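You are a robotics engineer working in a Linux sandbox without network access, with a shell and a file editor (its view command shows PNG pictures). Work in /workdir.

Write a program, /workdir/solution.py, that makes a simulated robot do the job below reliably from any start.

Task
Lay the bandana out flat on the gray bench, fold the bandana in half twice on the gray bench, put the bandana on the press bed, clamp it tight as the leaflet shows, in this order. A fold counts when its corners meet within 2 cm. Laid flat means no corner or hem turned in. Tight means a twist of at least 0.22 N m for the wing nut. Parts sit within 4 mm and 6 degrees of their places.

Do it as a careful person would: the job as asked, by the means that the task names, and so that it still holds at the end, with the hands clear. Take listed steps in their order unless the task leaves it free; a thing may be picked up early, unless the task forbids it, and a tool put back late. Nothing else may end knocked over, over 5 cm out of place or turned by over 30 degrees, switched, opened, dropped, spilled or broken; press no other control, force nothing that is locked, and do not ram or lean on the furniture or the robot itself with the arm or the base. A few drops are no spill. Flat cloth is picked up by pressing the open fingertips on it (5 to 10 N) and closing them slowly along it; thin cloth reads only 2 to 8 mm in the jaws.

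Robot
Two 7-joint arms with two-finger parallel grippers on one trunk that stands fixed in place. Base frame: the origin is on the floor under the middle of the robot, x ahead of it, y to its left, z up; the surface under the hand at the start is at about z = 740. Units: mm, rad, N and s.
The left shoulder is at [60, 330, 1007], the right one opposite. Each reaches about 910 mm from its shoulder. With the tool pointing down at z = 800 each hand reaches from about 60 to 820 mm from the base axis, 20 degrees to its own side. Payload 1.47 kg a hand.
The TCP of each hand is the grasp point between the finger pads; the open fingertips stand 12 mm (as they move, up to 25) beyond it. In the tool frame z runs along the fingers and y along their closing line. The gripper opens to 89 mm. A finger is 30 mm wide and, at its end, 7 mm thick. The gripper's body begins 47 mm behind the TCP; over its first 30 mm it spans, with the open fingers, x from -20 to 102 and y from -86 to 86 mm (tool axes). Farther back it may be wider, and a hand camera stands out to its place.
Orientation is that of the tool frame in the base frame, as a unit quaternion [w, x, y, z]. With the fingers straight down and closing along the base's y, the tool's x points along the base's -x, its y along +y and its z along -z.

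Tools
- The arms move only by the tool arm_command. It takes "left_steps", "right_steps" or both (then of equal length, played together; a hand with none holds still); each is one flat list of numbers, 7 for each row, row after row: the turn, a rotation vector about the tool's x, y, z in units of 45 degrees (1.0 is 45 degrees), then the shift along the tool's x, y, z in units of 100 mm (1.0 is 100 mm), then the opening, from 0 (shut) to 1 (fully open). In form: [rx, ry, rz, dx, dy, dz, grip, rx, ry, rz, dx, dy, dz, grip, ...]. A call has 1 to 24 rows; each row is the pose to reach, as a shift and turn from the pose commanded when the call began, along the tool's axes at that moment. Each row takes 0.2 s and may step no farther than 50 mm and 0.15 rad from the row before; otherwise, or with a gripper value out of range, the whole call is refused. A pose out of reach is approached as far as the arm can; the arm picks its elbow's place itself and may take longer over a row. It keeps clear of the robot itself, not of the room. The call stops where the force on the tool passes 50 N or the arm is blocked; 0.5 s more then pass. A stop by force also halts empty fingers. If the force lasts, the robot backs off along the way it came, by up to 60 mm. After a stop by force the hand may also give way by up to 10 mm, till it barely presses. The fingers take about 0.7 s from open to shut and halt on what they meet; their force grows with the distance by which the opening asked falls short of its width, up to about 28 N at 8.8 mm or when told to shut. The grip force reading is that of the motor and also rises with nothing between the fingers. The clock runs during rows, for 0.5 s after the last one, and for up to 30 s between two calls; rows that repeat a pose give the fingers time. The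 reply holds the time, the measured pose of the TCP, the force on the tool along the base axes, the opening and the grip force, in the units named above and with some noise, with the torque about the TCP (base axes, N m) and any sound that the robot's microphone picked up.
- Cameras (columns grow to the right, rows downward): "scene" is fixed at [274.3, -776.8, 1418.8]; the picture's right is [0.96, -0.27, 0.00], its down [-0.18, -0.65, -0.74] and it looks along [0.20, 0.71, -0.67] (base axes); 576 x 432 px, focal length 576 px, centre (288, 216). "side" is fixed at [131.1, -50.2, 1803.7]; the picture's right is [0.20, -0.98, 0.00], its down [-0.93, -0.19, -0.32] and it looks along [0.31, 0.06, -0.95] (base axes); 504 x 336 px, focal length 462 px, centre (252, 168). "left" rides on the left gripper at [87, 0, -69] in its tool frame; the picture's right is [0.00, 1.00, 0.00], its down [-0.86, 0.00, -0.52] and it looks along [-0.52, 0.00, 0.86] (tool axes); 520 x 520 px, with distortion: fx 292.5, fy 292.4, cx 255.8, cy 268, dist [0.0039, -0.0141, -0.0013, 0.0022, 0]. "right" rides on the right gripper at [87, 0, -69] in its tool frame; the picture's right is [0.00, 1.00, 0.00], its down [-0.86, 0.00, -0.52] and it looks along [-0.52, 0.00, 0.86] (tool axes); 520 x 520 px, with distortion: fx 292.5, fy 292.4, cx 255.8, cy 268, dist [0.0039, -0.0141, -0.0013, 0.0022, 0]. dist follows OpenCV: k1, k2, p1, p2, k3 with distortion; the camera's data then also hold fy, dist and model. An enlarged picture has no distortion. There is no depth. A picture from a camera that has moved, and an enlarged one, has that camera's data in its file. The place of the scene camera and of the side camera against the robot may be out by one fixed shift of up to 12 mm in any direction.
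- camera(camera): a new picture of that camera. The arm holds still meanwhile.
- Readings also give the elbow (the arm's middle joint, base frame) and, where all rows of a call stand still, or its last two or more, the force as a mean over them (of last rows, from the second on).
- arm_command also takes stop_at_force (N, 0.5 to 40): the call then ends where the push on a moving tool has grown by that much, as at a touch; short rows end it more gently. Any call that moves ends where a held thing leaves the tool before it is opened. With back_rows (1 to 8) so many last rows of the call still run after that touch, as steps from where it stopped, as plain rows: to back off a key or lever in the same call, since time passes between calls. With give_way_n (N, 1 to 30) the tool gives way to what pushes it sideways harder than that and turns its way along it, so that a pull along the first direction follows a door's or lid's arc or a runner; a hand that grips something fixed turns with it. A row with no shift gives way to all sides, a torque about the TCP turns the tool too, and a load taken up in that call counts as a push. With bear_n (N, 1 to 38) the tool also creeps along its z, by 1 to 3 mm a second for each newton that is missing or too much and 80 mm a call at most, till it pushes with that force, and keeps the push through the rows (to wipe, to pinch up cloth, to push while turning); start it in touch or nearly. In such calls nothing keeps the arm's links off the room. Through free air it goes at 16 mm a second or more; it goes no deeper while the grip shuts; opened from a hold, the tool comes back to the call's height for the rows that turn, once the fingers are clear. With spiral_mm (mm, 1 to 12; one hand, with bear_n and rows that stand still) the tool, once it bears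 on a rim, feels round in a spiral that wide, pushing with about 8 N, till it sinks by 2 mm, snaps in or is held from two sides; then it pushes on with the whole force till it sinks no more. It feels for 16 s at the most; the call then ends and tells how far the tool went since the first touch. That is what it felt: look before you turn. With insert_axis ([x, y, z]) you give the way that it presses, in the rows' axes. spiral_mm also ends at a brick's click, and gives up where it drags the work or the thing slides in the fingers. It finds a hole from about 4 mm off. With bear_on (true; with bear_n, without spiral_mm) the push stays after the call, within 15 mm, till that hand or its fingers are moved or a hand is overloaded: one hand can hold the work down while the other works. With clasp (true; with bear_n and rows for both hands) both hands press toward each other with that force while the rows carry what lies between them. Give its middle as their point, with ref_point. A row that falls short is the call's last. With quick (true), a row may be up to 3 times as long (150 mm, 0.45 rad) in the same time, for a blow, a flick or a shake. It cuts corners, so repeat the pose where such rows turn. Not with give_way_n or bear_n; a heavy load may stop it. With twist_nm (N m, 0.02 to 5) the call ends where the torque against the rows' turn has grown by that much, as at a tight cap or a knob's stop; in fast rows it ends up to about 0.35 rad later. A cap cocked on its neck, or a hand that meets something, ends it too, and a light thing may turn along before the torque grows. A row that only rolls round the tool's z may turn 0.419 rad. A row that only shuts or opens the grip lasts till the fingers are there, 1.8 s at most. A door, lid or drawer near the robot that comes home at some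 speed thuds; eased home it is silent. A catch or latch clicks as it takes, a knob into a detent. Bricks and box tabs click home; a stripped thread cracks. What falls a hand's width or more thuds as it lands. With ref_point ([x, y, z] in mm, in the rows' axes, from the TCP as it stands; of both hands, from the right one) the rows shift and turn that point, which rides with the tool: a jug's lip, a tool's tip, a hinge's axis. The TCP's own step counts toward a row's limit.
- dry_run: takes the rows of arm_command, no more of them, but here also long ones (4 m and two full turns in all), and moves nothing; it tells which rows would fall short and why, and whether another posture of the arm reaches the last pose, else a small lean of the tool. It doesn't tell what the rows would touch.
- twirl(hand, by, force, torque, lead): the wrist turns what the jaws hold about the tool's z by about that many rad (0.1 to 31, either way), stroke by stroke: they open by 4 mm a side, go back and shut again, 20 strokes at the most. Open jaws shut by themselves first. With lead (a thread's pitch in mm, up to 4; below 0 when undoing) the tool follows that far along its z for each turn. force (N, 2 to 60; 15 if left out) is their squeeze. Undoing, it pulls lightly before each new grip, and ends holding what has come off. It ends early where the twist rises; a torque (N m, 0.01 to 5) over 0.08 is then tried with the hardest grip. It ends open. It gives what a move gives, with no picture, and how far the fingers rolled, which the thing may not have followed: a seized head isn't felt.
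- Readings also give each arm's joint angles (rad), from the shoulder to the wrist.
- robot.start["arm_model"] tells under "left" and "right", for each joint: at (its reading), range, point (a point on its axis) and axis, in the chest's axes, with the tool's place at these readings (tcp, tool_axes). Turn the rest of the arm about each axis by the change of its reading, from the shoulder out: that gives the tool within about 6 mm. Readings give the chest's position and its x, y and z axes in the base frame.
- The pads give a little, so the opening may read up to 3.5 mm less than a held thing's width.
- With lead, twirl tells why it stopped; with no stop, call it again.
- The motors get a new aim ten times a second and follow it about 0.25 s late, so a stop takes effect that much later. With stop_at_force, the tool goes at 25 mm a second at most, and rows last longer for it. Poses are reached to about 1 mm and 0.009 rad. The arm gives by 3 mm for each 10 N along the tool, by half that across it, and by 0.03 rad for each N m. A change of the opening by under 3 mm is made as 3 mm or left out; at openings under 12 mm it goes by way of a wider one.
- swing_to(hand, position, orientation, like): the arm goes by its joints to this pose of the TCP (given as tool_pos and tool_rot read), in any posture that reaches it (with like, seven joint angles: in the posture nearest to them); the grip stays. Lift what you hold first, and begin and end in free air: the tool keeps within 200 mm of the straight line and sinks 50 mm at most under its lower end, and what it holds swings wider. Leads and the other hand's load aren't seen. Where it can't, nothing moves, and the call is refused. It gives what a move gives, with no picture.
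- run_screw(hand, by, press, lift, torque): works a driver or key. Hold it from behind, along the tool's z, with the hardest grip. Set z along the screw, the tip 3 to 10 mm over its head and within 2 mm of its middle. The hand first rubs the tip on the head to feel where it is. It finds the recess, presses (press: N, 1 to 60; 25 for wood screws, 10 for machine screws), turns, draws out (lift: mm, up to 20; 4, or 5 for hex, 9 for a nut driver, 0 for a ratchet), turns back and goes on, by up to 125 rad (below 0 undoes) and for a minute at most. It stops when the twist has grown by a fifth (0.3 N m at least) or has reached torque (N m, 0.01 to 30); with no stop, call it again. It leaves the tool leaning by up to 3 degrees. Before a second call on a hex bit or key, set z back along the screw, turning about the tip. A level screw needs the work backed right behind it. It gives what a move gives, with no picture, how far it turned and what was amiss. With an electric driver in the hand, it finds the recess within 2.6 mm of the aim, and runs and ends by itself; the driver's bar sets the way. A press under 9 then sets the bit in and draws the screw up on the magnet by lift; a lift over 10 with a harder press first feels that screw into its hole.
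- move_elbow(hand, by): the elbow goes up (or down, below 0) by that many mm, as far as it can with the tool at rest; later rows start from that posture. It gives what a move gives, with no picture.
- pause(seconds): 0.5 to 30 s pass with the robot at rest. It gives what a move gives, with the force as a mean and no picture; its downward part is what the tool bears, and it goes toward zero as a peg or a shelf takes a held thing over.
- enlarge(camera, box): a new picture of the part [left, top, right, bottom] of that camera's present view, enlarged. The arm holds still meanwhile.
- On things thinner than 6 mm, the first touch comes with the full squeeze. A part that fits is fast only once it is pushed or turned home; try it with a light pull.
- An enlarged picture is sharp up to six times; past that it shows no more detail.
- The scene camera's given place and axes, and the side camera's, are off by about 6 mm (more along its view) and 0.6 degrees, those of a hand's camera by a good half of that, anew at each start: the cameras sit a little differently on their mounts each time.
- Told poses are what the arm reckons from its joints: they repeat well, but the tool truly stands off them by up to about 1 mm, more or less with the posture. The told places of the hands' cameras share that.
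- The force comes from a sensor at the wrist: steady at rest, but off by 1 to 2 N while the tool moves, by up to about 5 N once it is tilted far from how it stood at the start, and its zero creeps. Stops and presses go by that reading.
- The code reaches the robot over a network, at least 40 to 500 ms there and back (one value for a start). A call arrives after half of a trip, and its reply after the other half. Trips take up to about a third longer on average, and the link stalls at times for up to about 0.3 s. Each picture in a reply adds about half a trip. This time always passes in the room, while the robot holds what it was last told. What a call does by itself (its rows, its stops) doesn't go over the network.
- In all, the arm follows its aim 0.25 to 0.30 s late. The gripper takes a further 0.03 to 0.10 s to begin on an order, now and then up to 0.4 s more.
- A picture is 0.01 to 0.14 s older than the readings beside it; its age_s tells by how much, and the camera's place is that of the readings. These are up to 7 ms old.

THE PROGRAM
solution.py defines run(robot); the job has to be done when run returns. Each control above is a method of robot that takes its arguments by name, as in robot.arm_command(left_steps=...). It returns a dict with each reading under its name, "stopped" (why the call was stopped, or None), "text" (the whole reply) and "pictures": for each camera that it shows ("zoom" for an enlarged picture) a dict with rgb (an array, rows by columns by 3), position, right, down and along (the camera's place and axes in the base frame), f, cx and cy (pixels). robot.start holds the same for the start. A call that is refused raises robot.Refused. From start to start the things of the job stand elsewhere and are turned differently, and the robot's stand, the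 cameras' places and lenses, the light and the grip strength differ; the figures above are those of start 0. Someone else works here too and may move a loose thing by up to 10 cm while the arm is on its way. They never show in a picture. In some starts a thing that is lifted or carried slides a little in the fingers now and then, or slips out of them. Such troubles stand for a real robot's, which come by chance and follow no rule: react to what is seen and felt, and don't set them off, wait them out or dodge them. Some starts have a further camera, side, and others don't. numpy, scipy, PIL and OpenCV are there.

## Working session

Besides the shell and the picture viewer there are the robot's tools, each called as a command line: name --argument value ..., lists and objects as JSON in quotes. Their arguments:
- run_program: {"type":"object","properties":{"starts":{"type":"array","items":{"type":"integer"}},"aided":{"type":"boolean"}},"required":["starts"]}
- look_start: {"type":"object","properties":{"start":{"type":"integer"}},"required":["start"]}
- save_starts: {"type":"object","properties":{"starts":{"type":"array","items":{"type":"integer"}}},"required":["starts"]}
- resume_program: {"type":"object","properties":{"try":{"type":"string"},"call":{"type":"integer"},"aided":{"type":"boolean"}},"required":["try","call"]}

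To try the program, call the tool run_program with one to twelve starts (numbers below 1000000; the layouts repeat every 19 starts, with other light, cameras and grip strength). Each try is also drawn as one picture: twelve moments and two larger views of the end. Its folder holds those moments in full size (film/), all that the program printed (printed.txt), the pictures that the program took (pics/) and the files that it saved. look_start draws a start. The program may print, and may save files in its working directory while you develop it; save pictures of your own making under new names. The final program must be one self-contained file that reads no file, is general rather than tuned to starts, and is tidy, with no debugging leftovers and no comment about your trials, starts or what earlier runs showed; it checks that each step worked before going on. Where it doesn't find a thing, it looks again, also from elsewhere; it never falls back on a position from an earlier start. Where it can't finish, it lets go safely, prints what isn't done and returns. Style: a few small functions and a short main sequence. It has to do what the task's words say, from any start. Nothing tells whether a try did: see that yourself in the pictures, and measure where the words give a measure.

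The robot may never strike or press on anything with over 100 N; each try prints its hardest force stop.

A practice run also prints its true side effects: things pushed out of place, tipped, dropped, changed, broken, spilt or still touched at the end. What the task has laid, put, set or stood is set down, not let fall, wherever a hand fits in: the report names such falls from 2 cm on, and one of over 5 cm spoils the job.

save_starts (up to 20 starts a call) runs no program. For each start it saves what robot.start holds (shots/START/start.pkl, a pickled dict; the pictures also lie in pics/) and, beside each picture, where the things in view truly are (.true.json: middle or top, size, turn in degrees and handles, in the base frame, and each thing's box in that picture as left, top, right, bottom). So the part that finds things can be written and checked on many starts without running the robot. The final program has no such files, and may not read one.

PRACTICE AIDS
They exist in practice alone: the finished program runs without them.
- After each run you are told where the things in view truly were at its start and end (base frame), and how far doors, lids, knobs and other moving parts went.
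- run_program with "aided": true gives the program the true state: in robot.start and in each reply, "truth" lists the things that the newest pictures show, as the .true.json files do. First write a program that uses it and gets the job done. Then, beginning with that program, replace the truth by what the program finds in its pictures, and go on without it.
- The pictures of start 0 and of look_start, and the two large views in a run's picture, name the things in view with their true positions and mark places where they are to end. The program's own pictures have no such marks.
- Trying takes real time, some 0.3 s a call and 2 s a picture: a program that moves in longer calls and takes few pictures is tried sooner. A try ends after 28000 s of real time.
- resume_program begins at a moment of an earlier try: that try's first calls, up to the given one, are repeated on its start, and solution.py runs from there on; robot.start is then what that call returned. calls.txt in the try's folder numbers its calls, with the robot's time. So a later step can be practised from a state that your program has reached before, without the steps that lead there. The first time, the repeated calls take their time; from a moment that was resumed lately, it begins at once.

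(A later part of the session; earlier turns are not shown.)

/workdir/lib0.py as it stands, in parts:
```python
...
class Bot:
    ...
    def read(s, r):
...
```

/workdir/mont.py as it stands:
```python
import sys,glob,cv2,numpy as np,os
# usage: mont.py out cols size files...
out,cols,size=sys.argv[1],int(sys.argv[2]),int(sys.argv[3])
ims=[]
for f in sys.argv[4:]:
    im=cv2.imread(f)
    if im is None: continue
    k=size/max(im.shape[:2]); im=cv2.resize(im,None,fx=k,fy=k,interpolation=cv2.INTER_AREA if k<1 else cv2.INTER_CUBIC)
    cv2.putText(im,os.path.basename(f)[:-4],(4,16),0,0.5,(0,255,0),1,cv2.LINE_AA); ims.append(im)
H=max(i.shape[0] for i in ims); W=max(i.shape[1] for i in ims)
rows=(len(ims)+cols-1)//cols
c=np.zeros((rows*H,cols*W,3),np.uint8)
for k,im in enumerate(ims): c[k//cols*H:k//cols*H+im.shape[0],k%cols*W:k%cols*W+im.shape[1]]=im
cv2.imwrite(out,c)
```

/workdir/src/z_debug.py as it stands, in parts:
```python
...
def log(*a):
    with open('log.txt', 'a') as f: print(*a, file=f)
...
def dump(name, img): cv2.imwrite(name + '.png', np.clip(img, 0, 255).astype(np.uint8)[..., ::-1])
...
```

```bash
cd /workdir; for s in 113 115 104 117; do echo == $s; awk '/ pic /{n=$1; next} /^[0-9]+ /{t=$4; next} /^SHEET/{sh=$0; sub(/SHEET /,"",sh); next} /^FLAT/{print n,t,$2,sh; next} /^CORNERS (fold|smoo|bed)/{sub(/\[\[.*\]\]/,""); print n,t,$0,"|",sh; next} /^(HEIGHT|FORCED|RESULT|TROUBLE|OFFSET|BITE|CLOTH|REFUSED)/{print n,$0} /^PINCH/{p=$0} /^FORCED|^RESULT/{print "    ",p}' runs/043_start$s/log.txt | cut -c1-200; done
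```

```text
== 113
31 HEIGHT 1.05 [ 4.2 -0.1 -2.3]
37 168s False box 196 132 area 0.171 short [ 6. 16.  5. 18.] sides [163. 112. 173. 147.] flaws [105. 131. 223. 136.] wave 13
47 310s False box 352 132 area 0.310 short [ 7.  6. 41. 62.] sides [304.  78. 406. 159.] flaws [140. 260.  44. 102.] wave 41
60 510s False box 352 144 area 0.354 short [ 0.  4.  0. 85.] sides [315. 146. 350. 180.] flaws [195. 111.  85.  49.] wave 61
60 TROUBLE a hand fell short of its goal
72 683s False box 474 230 area 0.504 short [165. 161.  12.   6.] sides [474. 230. 474. 224.] flaws [113.  51. 301.  95.] wave 141
88 898s False box 471 220 area 0.488 short [151. 160.   3.   1.] sides [471. 199. 472. 213.] flaws [108.  42. 321.  95.] wave 136
102 1088s False box 337 334 area 0.984 short [2. 1. 2. 5.] sides [312. 330. 337. 318.] flaws [10. 21.  3.  7.] wave 6
115 1252s False box 342 339 area 1.023 short [ 1.  5. 12.  1.] sides [333. 338. 330. 330.] flaws [ 3.  2. 16.  2.] wave 3
123 1306s True box 342 338 area 1.021 short [1. 4. 0. 1.] sides [333. 334. 327. 331.] flaws [2. 2. 9. 2.] wave 3
133 1419s CORNERS fold1  d01 331 d23 335 d03 9 d12 16 max 341 top 753 open 0.52 [432 -15 741] | box 342 170 area 0.522 short [2. 0. 2. 3.] sides [337. 167. 338. 165.] flaws [155.  96.  76.  22.] wave 
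133 FORCED 16
     PINCH 0 [(52, 3.3, [0.0, -0.0])]
142 1506s CORNERS smoothed  d01 331 d23 335 d03 10 d12 16 max 341 top 754 open 0.51 [431 -20 742] | box 342 173 area 0.511 short [2. 2. 3. 0.] sides [327. 166. 337. 167.] flaws [ 75.  26. 155.  97.] w
142 RESULT {'left': 3.6, 'right': 3.6} [ 0.3 -0.5  0.3]
     PINCH 0 [(56, 3.6, [0.0, -0.0])]
157 1861s CORNERS fold2  d01 21 d23 33 d03 10 d12 20 max 38 top 758 open 0.28 [325 -22 743] | box 186 180 area 0.275 short [ 2.  2.  5. 21.] sides [166. 168. 186. 179.] flaws [127. 162. 118.  78.] wav
157 TROUBLE the second fold is not true
161 1869s False box 185 180 area 0.275 short [ 2.  2.  4. 21.] sides [167. 168. 186. 179.] flaws [128. 163. 118.  78.] wave 2
171 2006s False box 300 163 area 0.329 short [ 2. 33. 19. 30.] sides [284. 159. 285. 116.] flaws [205. 128.  92.  76.] wave 24
171 REFUSED arm_command row 1 steps farther than a row can; nothing moved
== 115
30 HEIGHT 1.07 [ 3.2  1.2 -0. ]
36 131s False box 190 134 area 0.173 short [ 2. 15.  0. 41.] sides [152.  88. 198. 177.] flaws [ 99. 139. 236. 139.] wave 21
46 262s False box 368 129 area 0.327 short [56. 34. 10. 12.] sides [436.  79. 321. 108.] flaws [ 21. 130. 148. 256.] wave 51
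59 422s False box 340 312 area 0.664 short [ 19. 143.   1.   4.] sides [330. 306. 295. 332.] flaws [ 20. 157.  28.  17.] wave 126
73 535s False box 335 330 area 0.964 short [3. 2. 4. 2.] sides [337. 305. 312. 315.] flaws [ 9.  7. 31. 16.] wave 11
87 676s True box 337 337 area 1.014 short [6. 2. 5. 2.] sides [333. 326. 331. 333.] flaws [2. 6. 8. 4.] wave 4
98 751s CORNERS fold1  d01 333 d23 330 d03 7 d12 4 max 337 top 748 open 0.50 [434  36 741] | box 339 170 area 0.516 short [3. 5. 2. 2.] sides [338. 168. 335. 166.] flaws [ 98. 154.  24.  77.] wave 3
107 807s CORNERS smoothed  d01 332 d23 326 d03 9 d12 2 max 334 top 755 open 0.49 [432  27 742] | box 335 176 area 0.494 short [2. 3. 2. 6.] sides [311. 167. 335. 168.] flaws [ 33.  75.  98. 156.] wave
107 FORCED 11
     PINCH 0 [(56, 2.9, [0.0, -0.0])]
116 884s CORNERS smoothed  d01 332 d23 329 d03 8 d12 4 max 335 top 759 open 0.48 [435  24 743] | box 336 179 area 0.484 short [2. 3. 2. 6.] sides [299. 167. 336. 167.] flaws [ 39.  75.  98. 158.] wave
116 TROUBLE the bandana cannot be lifted for the second fold
120 891s False box 336 179 area 0.483 short [2. 3. 2. 6.] sides [298. 166. 336. 167.] flaws [ 38.  75.  98. 158.] wave 17
133 1042s True box 337 335 area 1.011 short [2. 2. 4. 1.] sides [328. 324. 332. 333.] flaws [3. 7. 4. 2.] wave 5
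146 1161s CORNERS fold1  d01 2 d23 6 d03 330 d12 336 max 336 top 750 open 0.50 [433  35 742] | box 338 170 area 0.512 short [3. 4. 2. 0.] sides [337. 164. 332. 167.] flaws [ 76.  24. 154.  98.] wave 3
146 FORCED 16
     PINCH 0 [(52, 2.9, [0.0, 0.0])]
155 1233s CORNERS smoothed  d01 3 d23 6 d03 330 d12 337 max 337 top 748 open 0.50 [431  34 741] | box 339 171 area 0.509 short [2. 0. 4. 4.] sides [329. 166. 337. 164.] flaws [154.  99.  76.  25.] wav
164 1293s CORNERS smoothed  d01 3 d23 6 d03 328 d12 336 max 336 top 750 open 0.50 [429  28 742] | box 337 175 area 0.499 short [1. 1. 4. 3.] sides [316. 166. 337. 165.] flaws [ 76.  30. 155.  99.] wav
164 RESULT {'left': 2.9, 'right': 3.1} [ 0.2  0.1 -0.3]
     PINCH 0 [(52, 3.1, [-0.0, -0.0])]
179 1585s CORNERS fold2  d01 3 d23 8 d03 29 d12 33 max 35 top 766 open 0.27 [339  17 744] | box 195 171 area 0.268 short [ 4. 33.  8.  4.] sides [196. 172. 166. 169.] flaws [ 82. 126. 168. 126.] wave 
179 TROUBLE the second fold is not true
183 1592s False box 196 170 area 0.268 short [ 4. 33.  8.  3.] sides [196. 172. 166. 169.] flaws [ 82. 126. 167. 126.] wave 9
193 1690s False box 327 199 area 0.383 short [30. 77. 48.  6.] sides [303. 203. 257. 212.] flaws [ 48.  70. 216. 101.] wave 64
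209 1949s False box 329 236 area 0.479 short [10. 91. 41.  4.] sides [308. 161. 337. 245.] flaws [ 37.  49. 243.  86.] wave 82
222 2089s False box 334 321 area 0.820 short [ 3. 42.  3.  0.] sides [172. 349. 319. 309.] flaws [ 16. 171.  12.  10.] wave 76
235 2202s False box 338 326 area 0.950 short [12.  2.  2.  3.] sides [320. 327. 333. 312.] flaws [31.  8.  3.  6.] wave 19
248 2344s True box 337 337 area 1.015 short [3. 0. 4. 5.] sides [333. 323. 337. 326.] flaws [4. 3. 9. 6.] wave 7
258 2450s CORNERS fold1  d01 3 d23 2 d03 335 d12 335 max 337 top 750 open 0.49 [432  37 741] | box 339 171 area 0.515 short [4. 2. 1. 2.] sides [335. 168. 334. 169.] flaws [ 22.  76.  96. 153.] wave 3
258 RESULT {'left': 3.6, 'right': 2.9} [ 0.1  0.  -0.4]
     PINCH 0 [(52, 2.9, [0.0, -0.0])]
273 2751s CORNERS fold2  d01 7 d23 8 d03 7 d12 4 max 8 top 753 open 0.26 [331  26 743] | box 172 168 area 0.256 short [4. 2. 2. 2.] sides [166. 162. 169. 170.] flaws [124. 165. 125.  79.] wave 3
273 BITE 1.9
284 2945s CORNERS bed  d01 5 d23 8 d03 7 d12 16 max 16 top 774 open 0.27 [ 418 -236  760] | box 180 169 area 0.263 short [ 5. 11. 16.  2.] sides [185. 172. 166. 162.] flaws [ 77. 122. 175. 129.] wave 
284 OFFSET [-16.1  -7.6] 66.02555847167969
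284 TROUBLE the bandana did not come onto the bed in shape
295 3103s False box 250 129 area 0.203 short [38. 46.  4. 16.] sides [308.  78. 234.  89.] flaws [122.  89. 264. 176.] wave 43
== 104
28 HEIGHT 1.07 [-0.8  3.7 -0. ]
34 131s False box 203 145 area 0.177 short [ 9.  6.  9. 67.] sides [142. 103. 234. 201.] flaws [ 97. 128. 234. 129.] wave 42
44 300s False box 354 163 area 0.364 short [61.  5. 24. 25.] sides [326.  77. 363. 167.] flaws [101.  49. 241. 132.] wave 44
58 496s False box 382 212 area 0.460 short [112.   1.  52.  85.] sides [304. 242. 457. 244.] flaws [165. 115.  67.  49.] wave 96
73 661s False box 392 155 area 0.323 short [38. 87. 20.  3.] sides [372. 135. 363. 145.] flaws [108. 291.   4. 107.] wave 73
86 847s False box 396 179 area 0.319 short [ 12.   1. 137.  40.] sides [402. 180. 405.  99.] flaws [279. 123. 131.  35.] wave 114
99 1069s False box 460 200 area 0.391 short [ 69.   5. 164. 123.] sides [498. 169. 460. 217.] flaws [325.  95. 125.  32.] wave 142
109 1188s False box 424 117 area 0.276 short [  4.  37.   2. 132.] sides [421.  88. 497. 154.] flaws [320. 135. 149.  19.] wave 109
124 1430s False box 391 167 area 0.293 short [ 38. 137.  15.  55.] sides [399. 139. 431. 131.] flaws [153. 252.  23. 132.] wave 121
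137 1625s False box 421 163 area 0.339 short [  3. 129.   7.   1.] sides [377. 164. 408.  78.] flaws [123.  20. 313. 133.] wave 106
150 1827s False box 430 171 area 0.354 short [ 90. 133.   1.  10.] sides [430. 167. 430. 150.] flaws [108.  36. 310. 119.] wave 113
165 2034s False box 408 179 area 0.308 short [ 41. 140.  13.   0.] sides [417. 190. 393.  58.] flaws [ 24. 138. 131. 309.] wave 115
178 2234s False box 394 213 area 0.539 short [ 4. 29. 81.  3.] sides [382. 123. 391. 150.] flaws [ 94.  15. 311.  98.] wave 72
191 2371s False box 337 333 area 0.985 short [ 1.  1.  0. 14.] sides [333. 330. 320. 325.] flaws [ 8.  5.  9. 20.] wave 6
199 2412s True box 338 335 area 0.995 short [1. 0. 1. 2.] sides [333. 329. 322. 323.] flaws [ 5.  1. 13.  4.] wave 4
210 2539s CORNERS fold1  d01 12 d23 12 d03 335 d12 332 max 343 top 755 open 0.50 [432  86 742] | box 345 173 area 0.516 short [1. 4. 1. 2.] sides [343. 168. 330. 167.] flaws [ 95. 157.  21.  76.] wave
210 TROUBLE the first fold is not true
214 2547s False box 345 173 area 0.516 short [1. 4. 1. 3.] sides [343. 168. 331. 167.] flaws [ 95. 156.  22.  76.] wave 8
227 2777s False box 341 207 area 0.486 short [48. 46.  5.  3.] sides [270. 211. 336. 196.] flaws [ 50.  81.  91. 179.] wave 47
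240 2980s False box 345 210 area 0.494 short [58.  3.  9.  6.] sides [273. 167. 347. 191.] flaws [ 52.  78.  99. 188.] wave 49
== 117
26 HEIGHT 1.07 [2.8 2.4 0. ]
31 116s False box 180 137 area 0.163 short [21.  7.  5. 48.] sides [158. 126. 200. 128.] flaws [239. 152.  91. 135.] wave 31
41 248s False box 309 173 area 0.310 short [ 13. 110.  38.  24.] sides [310. 182. 327. 174.] flaws [109. 254.  50.  78.] wave 86
54 408s False box 370 188 area 0.501 short [ 1. 10.  1. 41.] sides [307. 137. 348. 202.] flaws [ 78.  28. 198.  88.] wave 21
67 548s False box 336 334 area 0.951 short [ 0.  2. 12.  2.] sides [319. 285. 312. 332.] flaws [ 5. 11. 58.  6.] wave 22
81 690s False box 337 314 area 0.930 short [2. 1. 4. 9.] sides [335. 289. 334. 298.] flaws [ 7. 19. 27. 37.] wave 15
89 730s False box 335 314 area 0.918 short [ 3.  1.  4. 14.] sides [335. 294. 330. 296.] flaws [ 9. 16. 25. 45.] wave 14
103 855s False box 338 325 area 0.948 short [ 2.  0.  6. 30.] sides [337. 313. 329. 332.] flaws [ 4. 10. 14. 35.] wave 21
116 1026s False box 332 324 area 0.916 short [ 8.  2. 18.  2.] sides [314. 314. 329. 327.] flaws [11. 15. 30.  9.] wave 27
135 1281s False box 337 330 area 0.929 short [ 1.  4.  5. 10.] sides [327. 298. 334. 327.] flaws [ 2. 13. 31. 13.] wave 23
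148 1451s False box 338 337 area 0.923 short [ 2.  8. 58. 18.] sides [337. 333. 291. 349.] flaws [ 4.  9. 79.  8.] wave 53
161 1568s False box 340 306 area 0.875 short [ 4. 11.  0.  1.] sides [323. 274. 334. 301.] flaws [22. 51. 11. 11.] wave 10
175 1719s False box 339 320 area 0.924 short [ 2.  6.  1. 10.] sides [338. 296. 329. 319.] flaws [13. 34.  8. 10.] wave 16
188 1946s False box 337 326 area 0.960 short [3. 5. 4. 6.] sides [337. 318. 336. 324.] flaws [ 8. 18.  3.  7.] wave 19
201 2110s False box 340 311 area 0.869 short [ 2.  5.  3. 17.] sides [341. 300. 325. 290.] flaws [ 5. 16. 22. 53.] wave 21
216 2366s False box 363 166 area 0.326 short [  8.   1. 129.  12.] sides [335. 159. 366. 137.] flaws [105.  11. 285. 109.] wave 107
229 2584s False box 424 180 area 0.411 short [ 29. 137.   1.  15.] sides [436. 164. 435.  71.] flaws [140.   6. 324. 142.] wave 115
244 2777s False box 422 180 area 0.400 short [ 38. 130.   1.   5.] sides [432. 173. 427.  79.] flaws [ 24. 126. 113. 306.] wave 109
254 2900s False box 365 151 area 0.345 short [18. 23.  0. 56.] sides [379.  73. 308. 132.] flaws [ 15. 131. 142. 255.] wave 44
```

```bash
cd /workdir && tail -32 runs/043_start113/log.txt | cut -c1-260; grep -n -B8 "TROUBLE a hand fell" runs/043_start113/log.txt | cut -c1-330; python3 mont.py v/a.png 6 330 $(ls runs/043_start104/c*.png | head -18); python3 mont.py v/b.png 6 330 $(ls runs/043_start117/c*.png | head -18)
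```

```text
REFUSED arm_command row 1 steps farther than a row can; nothing moved
Traceback (most recent call last):
  File "solution.py", line 1571, in run
    try: job(Spy(robot))
         ~~~^^^^^^^^^^^^
  File "solution.py", line 1607, in job
    persist(fold_bandana, yard, tries=6); log('CLOTH DONE')
    ~~~~~~~^^^^^^^^^^^^^^^^^^^^^^^^^^^^^
  File "solution.py", line 27, in persist
    return step(*args)
  File "solution.py", line 938, in fold_bandana
    flat = lay_flat(yard)
  File "solution.py", line 783, in lay_flat
    sheet = yard.look()
  File "solution.py", line 406, in look
    self.arms.travel({'left': view_pose(self.middle + [0, aside], 520, 180), 'right': self.rest('right')})
    ~~~~~~~~~~~~~~~~^^^^^^^^^^^^^^^^^^^^^^^^^^^^^^^^^^^^^^^^^^^^^^^^^^^^^^^^^^^^^^^^^^^^^^^^^^^^^^^^^^^^^^
  File "solution.py", line 212, in travel
    return self.play([{h: self.chain[h].leaning(p) for h, p in row.items()} for row in self.divided(legs, step, turn)], **options)
           ~~~~~~~~~^^^^^^^^^^^^^^^^^^^^^^^^^^^^^^^^^^^^^^^^^^^^^^^^^^^^^^^^^^^^^^^^^^^^^^^^^^^^^^^^^^^^^^^^^^^^^^^^^^^^^^^^^^^^^^
  File "solution.py", line 200, in play
    reply = self.robot.arm_command(**steps, **options)
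  File "solution.py", line 1530, in call
    try: r = getattr(s.r, name)(**kw)
             ~~~~~~~~~~~~~~~~~~^^^^^^
Refused: row 1 steps farther than a row can; nothing moved

93-gaps [158, 158, 158, 158] {'left': 270, 'right': -270} [1 0]
94-64 arm_c 176.0 580s  l[369.2, 158.4, 1126.8] F[0.2, -0.1, -0.3] T0.01 w2.0 q[-0.4  0.3  2. ] e1294 r[370.2, -109.6, 1126.8] F[0.5, -0.7, -0.2] T0.02 w2.0 q[-0.4  0.5  2. ] e1297 
95-65 arm_c 180.2 599s {'stop_at_force': 1.5} l[370.0, 239.7, 1130.8] F[-0.1, -0.5, -0.1] T0.0 w2.0 q[-0.5  0.1  1.8] e1288 r[369.9, -190.0, 1129.9] F[0.4, 0.1, -0.2] T0.01 w2.0 q[-0.5  0.4  1.8] e1289 
96-span 425.8993937248519
97-66 arm_c 182.9 610s {'quick': True} l[370.4, 234.5, 1131.7] F[-0.1, -0.1, -0.3] T0.01 w2.0 q[-0.5  0.1  1.8] e1288 r[369.3, -183.1, 1132.2] F[0.7, -0.2, -0.3] T0.01 w2.0 q[-0.5  0.4  1.8] e1288 
98-67 arm_c 189.8 649s  l[502.8, 213.1, 801.4] F[0.4, -0.3, -0.1] T0.0 w2.0 q[0.2 0.2 2.2] e1289 r[308.5, -163.4, 801.5] F[0.6, -0.1, -0.3] T0.0 w2.0 q[-0.4  0.7  2.2] e1292 
99-68 arm_c 192.6 665s  l[538.1, 207.0, 783.5] F[0.6, -0.6, -0.1] T-0.01 w2.0 q[ 0.3 -0.5  3.1] e1267 r[312.6, -156.5, 789.9] F[0.7, 0.0, 0.0] T0.01 w2.0 q[-0.3  0.8  2.8] e1295 right hand out of reach, approached as far as the arm can: row 2 (row 2: the arm would meet the robot's body; short by 5.0 mm and 0.035 rad)
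100-69 arm_c 195.9 677s  l[539.4, 206.0, 892.5] F[1.0, -0.3, 0.1] T0.01 w30.0 q[-0.  -0.1  2.3] e1300 r[312.2, -156.3, 892.8] F[0.2, -0.1, -0.1] T0.0 w30.0 q[-0.7  0.3  2.4] e1260 
101:TROUBLE a hand fell short of its goal
```

View /workdir/v/a.png

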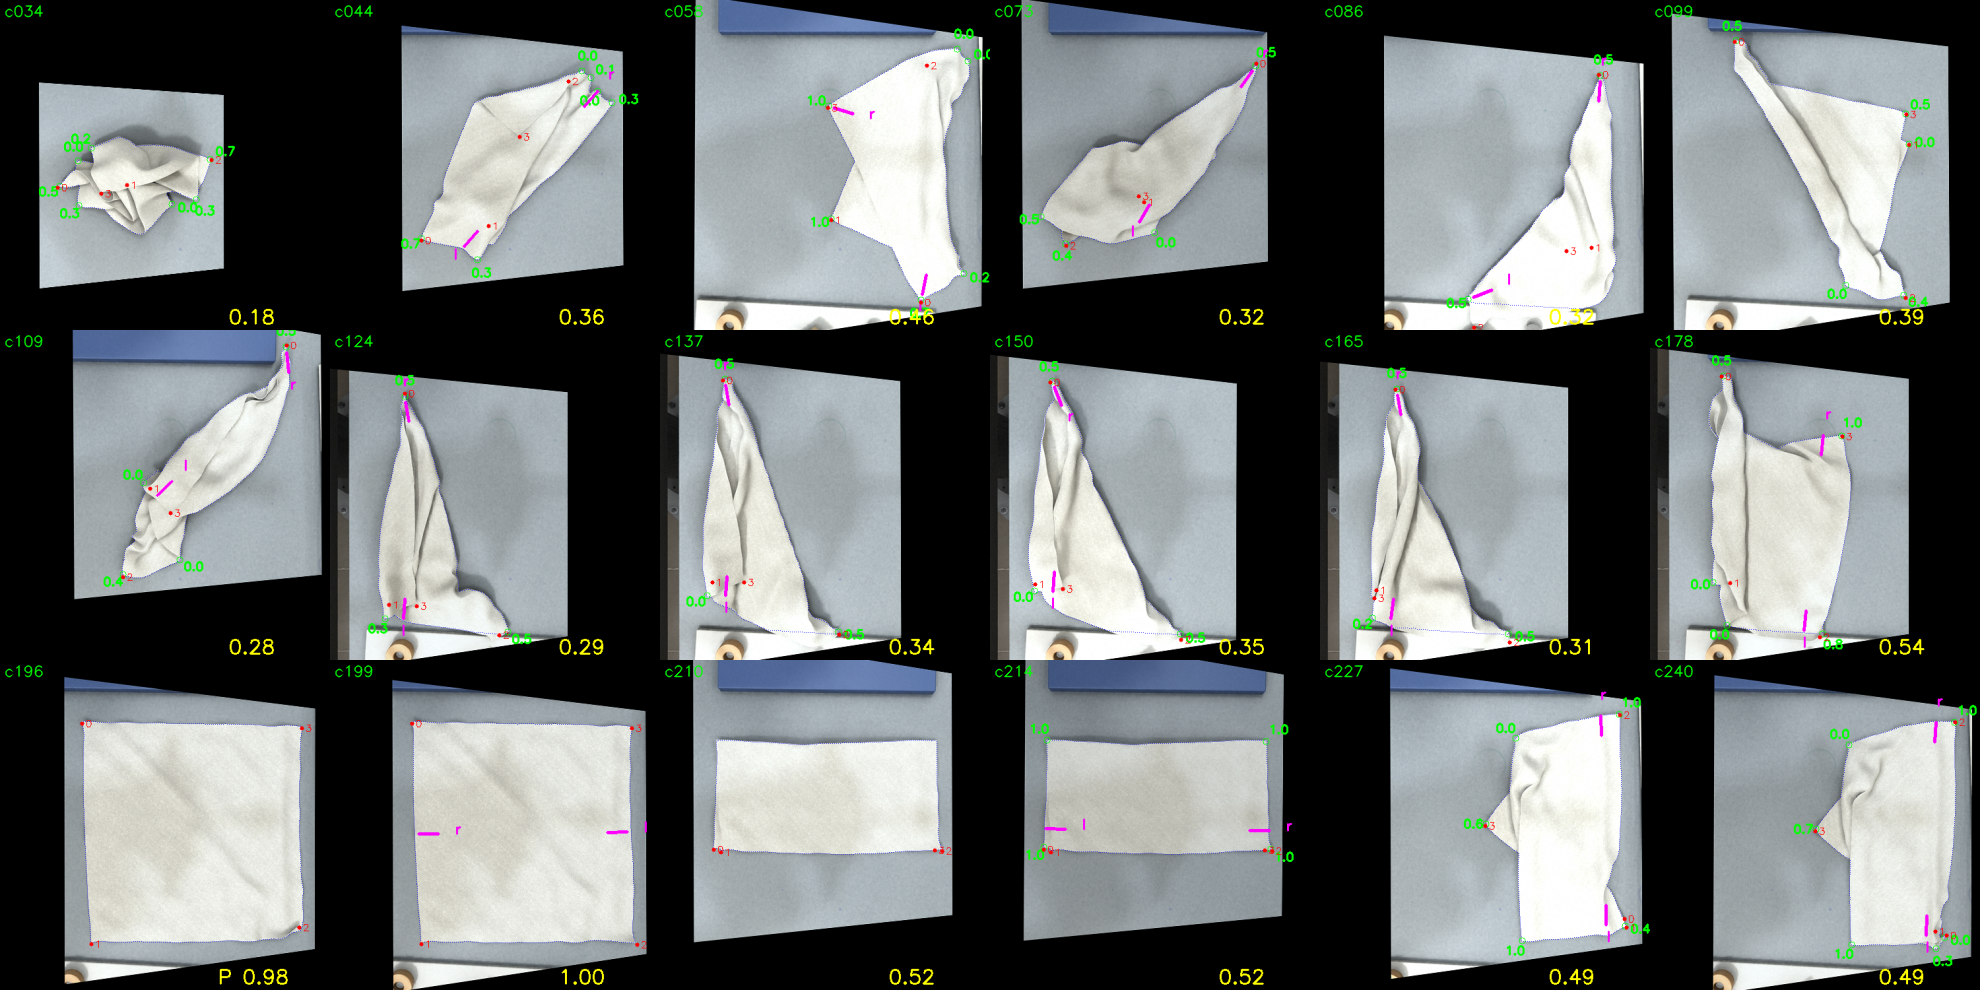

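View /workdir/v/b.png

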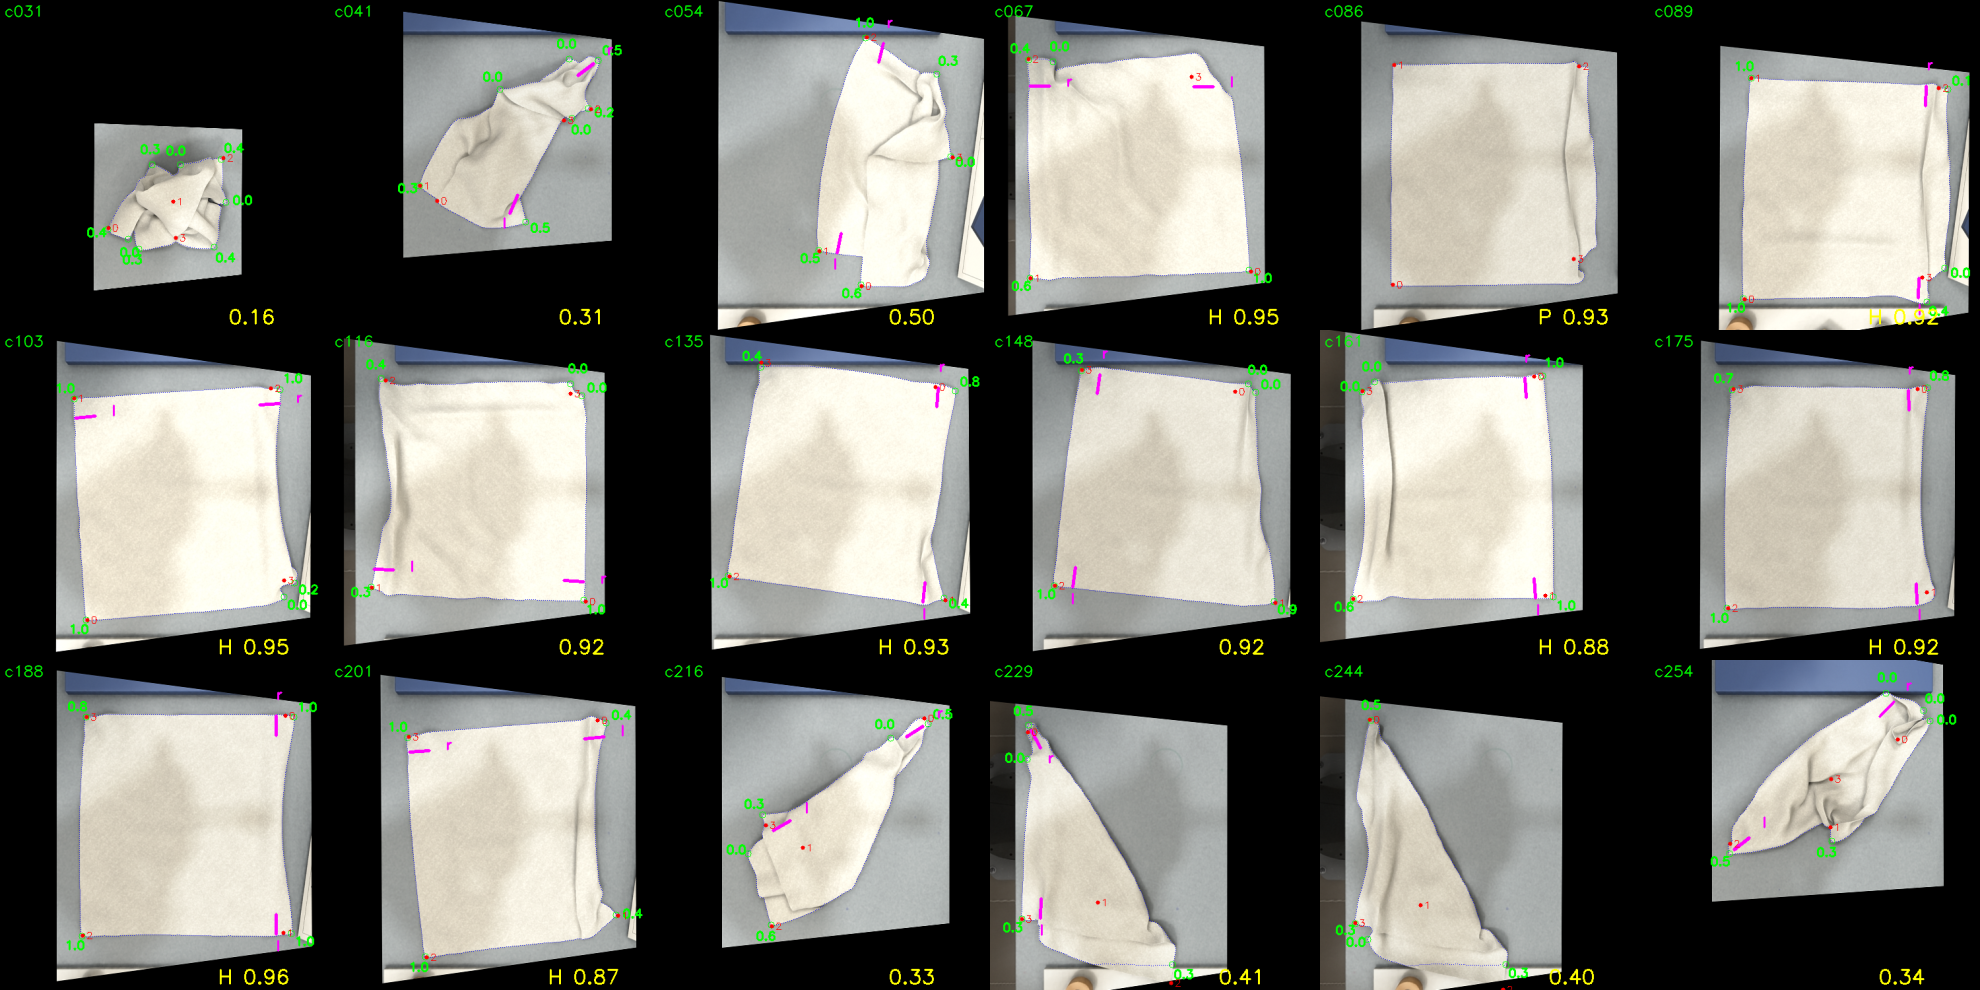

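```bash
cd /workdir && grep -B9 "^REFUSED" runs/043_start113/log.txt | cut -c1-420; cat > t16.py <<'E'
import glob,re,numpy as np,sys
rows=[]
for d in sorted(glob.glob('runs/04[023]_*')):
    L=open(d+'/log.txt').read().split('\n'); prev=None; out=[]; P=None; last=None
    free=[l for l in L if l.startswith('free')]
    for i,l in enumerate(L):
        if l.startswith('SHEET'):
            m=re.match(r'SHEET box (\d+) (\d+) area ([\d.]+) short \[(.*?)\] sides \[(.*?)\] flaws \[(.*?)\]',l); s=(float(m[3]),max(map(float,m[6].split())))
            if last and prev and prev[0]>0.85: out.append(last+(s,))
            prev=s; last=None
        if l.startswith('PINCH 0'): P=re.findall(r'\(\d+, ([\d.]+)',l)
        if l.startswith('LAID'):
            b=L[i-2]; a=L[i-3]
            f=lambda t:[(float(m[0].split(',')[2]),float(m[1].split(',')[2]),float(m[0].split(',')[0])) for m in re.findall(r'[lr]\[(.*?)\] F\[(.*?)\]',t)]
            last=(l.split()[2:],f(a),f(b),P,re.findall(r'F\[.*?\] T\S+ w(\S+)',a))
    for o in out: rows.append((d[5:8]+' '+d[14:],)+o)
import pickle; pickle.dump(rows,open('lay.pkl','wb'))
for r in rows:
    if len(r[2])==2 and len(r[3])==2: print(r[0],*r[1],'x%.0f'%r[3][0][2],'z %.1f %.1f F %.1f %.1f'%(r[2][0][0]-765,r[2][1][0]-765,r[2][0][1],r[2][1][1]),'-> z %.1f %.1f F %.1f %.1f'%(r[3][0][0]-762,r[3][1][0]-762,r[3][0][1],r[3][1][1]),'w',*r[5],'=> %.2f %.0f'%r[6], 'OK' if r[6][1]<14 else '')
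E
python3 t16.py
```

```text
177 arm_c 525.8 2104s {'stop_at_force': 1.5} l[364.4, 117.0, 1129.3] F[-0.5, 0.2, 0.4] T-0.03 w2.0 q[-0.4 -0.3 -0.9] e1299 r[373.0, -76.4, 1125.5] F[1.4, 0.0, -0.5] T-0.07 w2.3 q[-0.3  0.5 -1. ] e1302 stopped in row 1 (left hand): the force on the tool changed by as much as was asked (hand on the other arm); the commanded pose now lies on the row's line, as far along as the tool got
span 189.96656549404108
178 arm_c 527.7 2118s {'quick': True} l[365.2, 114.5, 1131.4] F[-14.0, 3.1, 2.6] T-1.3 w2.0 q[-0.4 -0.2 -0.9] e1299 r[375.3, -69.9, 1130.8] F[15.0, -3.0, -1.3] T-1.3 w2.3 q[-0.2  0.5 -1. ] e1302 
179 arm_c 533.4 2161s  l[477.3, 125.8, 802.0] F[-14.6, -2.5, 4.1] T-1.3 w2.0 q[ 0.2 -0.4 -0.9] e1286 r[499.0, -63.7, 810.5] F[15.8, 3.3, -3.6] T-1.63 w2.3 q[ 0.3  0.5 -0.5] e1269 
180 arm_c 536.2 2184s  l[541.1, 117.8, 766.7] F[-26.9, -3.9, 10.2] T-2.48 w2.0 q[ 0.5 -0.1 -1.2] e1243 r[554.1, -70.1, 769.9] F[27.9, 4.1, -7.2] T-2.59 w2.3 q[ 0.7  0.6 -0.7] e1211 
181 arm_c 538.5 2197s {'bear_n': 3} l[585.2, 121.4, 765.0] F[-38.5, -4.3, 5.6] T-3.61 w49.5 q[ 0.6 -0.1 -1.3] e1221 r[599.3, -66.5, 763.7] F[36.9, 4.2, 1.7] T-3.64 w50.8 q[ 0.8  0.5 -0.8] e1180 
182 arm_c 540.4 2205s  l[588.5, 114.7, 883.0] F[-1.3, 0.4, 0.5] T0.02 w49.5 q[ 0.4 -0.1 -1.3] e1257 r[597.2, -75.2, 883.2] F[3.6, -1.4, 2.0] T0.01 w50.5 q[ 0.6  0.6 -0.8] e1224 stops so far: 1, the hardest at 50 N | stopped in row 4 (left hand): the force on the tool passed its limit at 50 N (the readings are from after the stop) (hand on the other arm); the commanded pose i
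LAID False 1 190
183 arm_c 546.2 2212s  l[403.3, 34.3, 1137.3] F[0.2, 0.2, 0.4] T0.0 w88.4 q[-0.2  0.1  0.5] e1305 r[422.6, -259.8, 963.5] F[1.1, 0.1, -0.1] T0.0 w88.8 q[-0.4  0.5  1.1] e1295 stops so far: 1, the hardest at 50 N
REFUSED arm_command row 1 steps farther than a row can; nothing moved
040 57 1 276 x585 z 3.8 3.0 F 0.4 -0.1 -> z 3.0 2.3 F 1.2 0.3 w 1.9 1.9 => 0.94 40 
040 57 1 304 x584 z 2.8 5.0 F 0.2 3.6 -> z 0.6 3.4 F 1.4 1.4 w 2.3 1.9 => 0.89 35 
040 57 -1 304 x272 z 3.5 6.3 F 0.1 6.1 -> z 3.4 2.8 F 0.0 -0.8 w 1.9 1.5 => 0.83 66 
040 57 -1 269 x271 z 3.5 2.2 F 0.2 -0.1 -> z 2.5 2.6 F 0.4 2.0 w 1.9 1.9 => 1.00 31 
040 57 1 295 x584 z 3.0 3.6 F 0.5 -0.2 -> z 5.2 4.3 F 0.1 -0.3 w 1.9 1.9 => 1.00 24 
040 57 1 299 x584 z 2.9 3.5 F 0.6 -0.4 -> z 2.0 2.3 F 2.1 -0.5 w 1.9 1.9 => 1.03 5 OK
040 59 -1 294 x302 z 3.2 2.8 F 1.5 -0.1 -> z 4.9 5.0 F 0.0 0.2 w 2.2 2.2 => 0.95 29 
040 59 1 301 x636 z 3.9 3.2 F 0.2 0.4 -> z 4.8 4.9 F 0.0 0.3 w 2.5 2.2 => 1.00 10 OK
040 60 1 301 x631 z 3.1 1.8 F 0.4 1.0 -> z 1.4 2.7 F 3.3 0.1 w 2.4 2.1 => 1.02 8 OK
040 60 -1 300 x298 z 3.2 3.5 F 0.6 0.6 -> z 2.1 2.1 F 0.6 0.4 w 2.1 2.1 => 0.95 29 
040 60 1 273 x628 z 6.5 3.4 F 5.4 0.3 -> z 6.7 7.2 F 0.9 -0.1 w 2.4 2.1 => 0.90 29 
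040 60 1 296 x630 z 1.7 1.7 F 0.5 0.7 -> z 4.4 3.0 F 0.5 0.3 w 2.1 2.1 => 1.01 12 OK
040 60 -1 298 x298 z 2.6 3.4 F 0.6 1.9 -> z 2.6 2.2 F 0.2 1.2 w 2.1 2.1 => 0.99 12 OK
040 60 1 292 x630 z 2.9 3.1 F 0.6 0.3 -> z 4.4 2.1 F 0.5 0.7 w 2.1 2.4 => 1.02 22 
040 60 -1 300 x298 z 3.4 3.9 F 0.4 1.5 -> z 5.0 5.6 F 0.4 0.1 w 2.1 2.1 => 0.98 20 
040 64 -1 288 x296 z 2.5 3.8 F 0.5 0.2 -> z 5.2 4.8 F 0.3 0.3 w 2.1 2.1 => 0.97 28 
040 64 1 298 x644 z 3.5 3.4 F -0.1 0.4 -> z 2.1 2.2 F 2.4 0.7 w 2.1 2.1 => 1.03 17 
040 64 -1 304 x296 z 1.5 2.8 F 0.4 0.6 -> z 2.3 2.3 F 0.3 0.5 w 2.1 2.1 => 1.04 5 OK
040 67 1 301 x636 z 2.1 2.3 F 0.8 0.6 -> z 4.6 3.7 F 1.0 0.6 w 2.0 2.0 => 1.01 14 
040 67 -1 301 x272 z 2.8 3.4 F 0.8 0.7 -> z 5.5 5.3 F 0.8 0.4 w 2.4 2.0 => 1.02 13 OK
040 69 1 307 x668 z 3.0 2.7 F 0.2 0.6 -> z 1.7 2.8 F 2.0 1.1 w 2.0 2.0 => 1.02 8 OK
040 73 1 300 x598 z 3.5 2.6 F 0.5 0.6 -> z 4.8 3.7 F 0.0 0.2 w 2.0 2.0 => 0.98 16 
040 73 1 295 x598 z 3.2 2.8 F 0.1 1.1 -> z 1.2 2.5 F 0.4 2.3 w 2.0 2.0 => 0.99 11 OK
040 75 1 296 x592 z 3.3 3.0 F 0.0 -0.1 -> z 2.4 2.0 F 0.9 1.4 w 2.0 2.0 => 1.01 12 OK
040 75 1 301 x592 z 3.3 2.9 F 0.0 0.6 -> z 4.5 4.5 F 0.1 0.0 w 2.0 2.0 => 0.96 26 
040 75 -1 301 x272 z 2.8 2.9 F 0.2 0.1 -> z 5.1 5.0 F -0.2 0.2 w 2.0 2.0 => 0.89 45 
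040 75 1 305 x592 z 3.4 3.0 F 0.2 0.1 -> z 2.8 2.6 F 1.8 1.2 w 2.0 2.0 => 0.77 106 
040 75 1 297 x592 z 2.8 3.0 F 0.4 0.3 -> z 5.3 4.5 F -0.1 0.4 w 2.0 2.0 => 0.88 70 
040 75 -1 299 x272 z 3.0 2.9 F 0.4 0.4 -> z 2.3 2.4 F 1.5 1.4 w 2.4 2.0 => 0.91 37 
042 100 1 290 x623 z 2.3 3.5 F 0.1 1.1 -> z 1.9 2.4 F 0.2 2.4 w 2.0 2.0 => 1.00 14 
042 100 1 293 x623 z 4.1 2.9 F 3.3 0.8 -> z 5.5 5.8 F -0.3 0.6 w 1.7 2.0 => 0.99 16 
042 100 1 296 x623 z 3.0 2.8 F -0.1 0.8 -> z 4.7 5.1 F 0.2 0.3 w 2.0 2.0 => 0.99 16 
042 100 1 289 x624 z 3.0 3.6 F 0.0 0.0 -> z 5.5 5.2 F 0.2 -0.2 w 2.0 2.0 => 0.96 31 
042 100 1 298 x623 z 2.7 2.7 F 0.9 0.7 -> z 4.5 3.9 F 0.1 -0.5 w 2.0 2.0 => 1.00 9 OK
042 101 1 304 x608 z 3.2 4.1 F 0.5 0.4 -> z 2.6 2.8 F 1.2 0.5 w 2.1 2.1 => 1.00 9 OK
042 101 1 301 x607 z 3.0 3.0 F 0.3 0.4 -> z 2.4 1.9 F 1.4 0.8 w 2.1 2.1 => 0.98 18 
042 101 1 302 x609 z 2.8 2.6 F 0.7 0.6 -> z 4.5 4.6 F 0.3 0.7 w 2.1 2.1 => 0.90 39 
042 101 -1 302 x273 z 2.1 2.9 F 0.8 3.1 -> z 5.8 5.3 F 0.1 0.4 w 2.1 2.1 => 0.92 38 
042 101 1 293 x608 z 3.4 3.8 F 0.1 2.5 -> z 4.9 5.4 F 0.2 0.6 w 2.1 2.1 => 1.00 14 
042 101 1 304 x608 z 3.8 3.9 F 2.4 2.9 -> z 2.5 2.7 F 2.1 0.5 w 2.1 2.1 => 0.93 24 
042 101 -1 300 x282 z 4.1 2.6 F 2.2 0.9 -> z 9.5 3.3 F 0.0 0.6 w 2.1 2.1 => 0.89 42 
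042 101 1 294 x608 z 3.2 2.7 F 0.1 0.2 -> z 4.4 5.3 F 0.0 0.4 w 2.1 2.1 => 1.00 11 OK
042 101 1 269 x608 z 3.2 5.8 F 0.0 5.2 -> z 6.3 6.1 F 0.4 0.2 w 2.1 2.1 => 0.97 22 
042 101 1 303 x608 z 2.7 3.0 F 0.3 0.2 -> z 5.1 5.2 F 0.4 -0.1 w 2.1 2.1 => 0.99 15 
042 101 1 296 x608 z 3.3 3.3 F 0.7 -0.1 -> z 2.5 1.8 F 2.7 1.9 w 2.1 2.1 => 0.97 16 
042 101 1 303 x608 z 3.5 3.9 F 0.6 2.7 -> z 2.4 2.6 F 1.0 0.5 w 2.3 2.1 => 0.93 23 
042 101 1 285 x608 z 3.4 3.6 F 0.0 4.2 -> z 4.4 5.9 F 0.2 0.4 w 2.3 2.1 => 0.92 31 
042 101 1 288 x607 z 4.2 3.1 F 5.1 0.3 -> z 5.2 5.1 F 0.4 0.0 w 2.1 2.1 => 0.93 40 
042 101 1 293 x608 z 2.7 3.0 F 0.4 0.4 -> z 2.3 1.8 F 1.3 0.5 w 2.1 2.1 => 1.00 13 OK
042 102 1 304 x644 z 2.4 3.6 F 1.1 -0.1 -> z 2.7 1.8 F 0.5 2.1 w 2.0 2.0 => 1.00 18 
042 102 1 304 x643 z 3.5 3.3 F 3.0 -0.3 -> z 2.0 1.9 F 0.0 2.9 w 2.0 2.5 => 1.01 8 OK
042 103 1 293 x668 z 2.8 2.7 F 0.8 0.2 -> z 5.1 4.1 F 0.7 0.5 w 2.0 2.0 => 1.00 9 OK
042 103 1 264 x668 z 3.6 3.2 F 0.5 0.9 -> z 4.8 5.5 F 0.3 0.0 w 2.0 2.0 => 1.00 9 OK
042 104 1 295 x624 z 2.9 3.4 F 0.2 0.5 -> z 2.1 2.2 F 2.5 0.8 w 2.1 2.1 => 1.01 27 
042 104 1 278 x623 z 3.5 2.0 F -0.5 0.8 -> z 4.4 4.6 F -0.4 -0.2 w 2.1 2.1 => 1.02 10 OK
042 104 1 297 x620 z 5.5 7.6 F 4.0 5.5 -> z 7.1 7.4 F -0.3 -0.3 w 2.1 2.1 => 1.00 23 
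042 104 1 282 x623 z 3.9 4.8 F -0.2 3.6 -> z 5.7 5.9 F -0.6 -0.5 w 2.1 2.1 => 1.01 8 OK
042 105 -1 318 x272 z 2.5 6.3 F -0.5 7.3 -> z 6.3 7.8 F -0.6 -0.6 w 2.1 2.5 => 0.95 24 
042 105 1 313 x596 z 4.9 3.2 F 3.9 0.3 -> z 0.7 2.1 F 1.2 1.0 w 2.1 2.1 => 0.93 29 
042 105 1 279 x598 z 5.5 4.0 F 3.6 -0.6 -> z 5.6 6.2 F -0.4 -0.8 w 2.1 2.9 => 0.97 24 
042 105 1 301 x598 z 3.8 3.6 F 2.6 -0.7 -> z 1.6 2.6 F -0.3 1.8 w 2.1 4.8 => 0.96 35 
042 105 1 270 x598 z 2.9 2.9 F -0.1 0.2 -> z 4.0 4.3 F -0.1 -0.7 w 2.1 2.1 => 0.99 35 
042 105 1 325 x599 z -0.1 2.4 F 0.2 0.8 -> z 0.1 2.0 F -0.5 1.3 w 0.0 2.1 => 1.04 4 OK
042 106 1 296 x643 z 3.0 2.9 F -0.1 0.1 -> z 4.7 1.3 F -0.1 0.1 w 2.0 11.5 => 1.02 8 OK
042 109 1 308 x604 z 2.7 1.8 F -0.3 1.6 -> z 4.1 3.8 F 0.0 -0.2 w 2.0 2.0 => 1.04 9 OK
042 109 1 307 x602 z 2.7 2.6 F -0.5 -0.2 -> z 4.5 5.1 F -0.6 0.2 w 2.0 2.0 => 1.04 5 OK
042 110 1 307 x643 z 3.0 3.1 F 0.3 -0.3 -> z 5.8 4.7 F 0.4 -0.3 w 2.1 2.1 => 1.02 18 
042 111 1 295 x598 z 1.9 3.6 F 0.5 0.1 -> z 2.5 2.6 F 0.0 0.4 w 2.1 2.1 => 0.97 14 
042 111 1 301 x598 z 3.3 3.7 F 0.2 0.2 -> z 5.4 4.4 F 0.4 -0.1 w 2.1 2.1 => 0.97 16 
042 111 1 303 x593 z 9.4 2.9 F 9.6 0.0 -> z 4.0 3.1 F 0.3 0.1 w 2.1 2.1 => 0.97 22 
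042 111 1 294 x598 z 3.6 2.9 F 0.6 -0.1 -> z 4.5 4.1 F 0.2 0.0 w 2.1 2.1 => 0.96 17 
042 111 1 295 x598 z 3.5 2.4 F 3.1 -0.1 -> z 5.4 4.9 F 0.6 0.0 w 2.1 2.1 => 0.98 11 OK
043 113 1 308 x593 z 2.8 3.9 F 0.4 -0.3 -> z 2.9 2.6 F 0.2 2.1 w 2.0 2.0 => 1.02 16 
043 115 1 276 x609 z 3.6 4.5 F -0.3 2.6 -> z 1.6 2.0 F 0.0 1.4 w 1.9 1.9 => 1.01 8 OK
043 115 1 302 x610 z 3.1 3.3 F -0.1 0.1 -> z 5.3 4.6 F -0.2 0.1 w 1.9 1.9 => 1.01 9 OK
043 117 1 272 x630 z 3.3 7.9 F 1.0 7.3 -> z 7.3 7.5 F 0.1 0.2 w 1.9 1.9 => 0.93 37 
043 117 1 301 x631 z 2.0 3.9 F 1.1 0.4 -> z 2.6 4.4 F 1.9 0.1 w 11.1 1.9 => 0.95 35 
043 117 -1 275 x296 z 2.7 6.3 F 0.3 9.5 -> z 6.6 7.9 F -0.1 0.2 w 1.9 1.9 => 0.92 30 
043 117 1 310 x630 z 2.8 3.9 F 0.2 0.7 -> z 1.9 3.6 F 1.6 0.5 w 1.9 2.2 => 0.93 31 
043 117 1 301 x631 z 3.4 3.3 F 0.0 0.6 -> z 2.0 2.9 F 1.1 0.9 w 1.9 1.9 => 0.92 79 
043 117 -1 296 x296 z 4.1 3.2 F 1.9 0.4 -> z 2.7 3.7 F 0.6 0.7 w 1.9 1.5 => 0.88 51 
043 117 1 301 x630 z 3.1 6.9 F 1.8 5.8 -> z 7.4 3.8 F 0.1 0.4 w 1.9 1.9 => 0.92 34 
043 117 1 299 x631 z 2.9 2.8 F 0.8 0.7 -> z 2.7 2.9 F 0.2 0.7 w 1.9 1.9 => 0.96 18 
043 117 1 300 x631 z 4.2 3.3 F 1.7 2.3 -> z 2.8 2.4 F 0.4 0.2 w 1.9 1.9 => 0.87 53 
```

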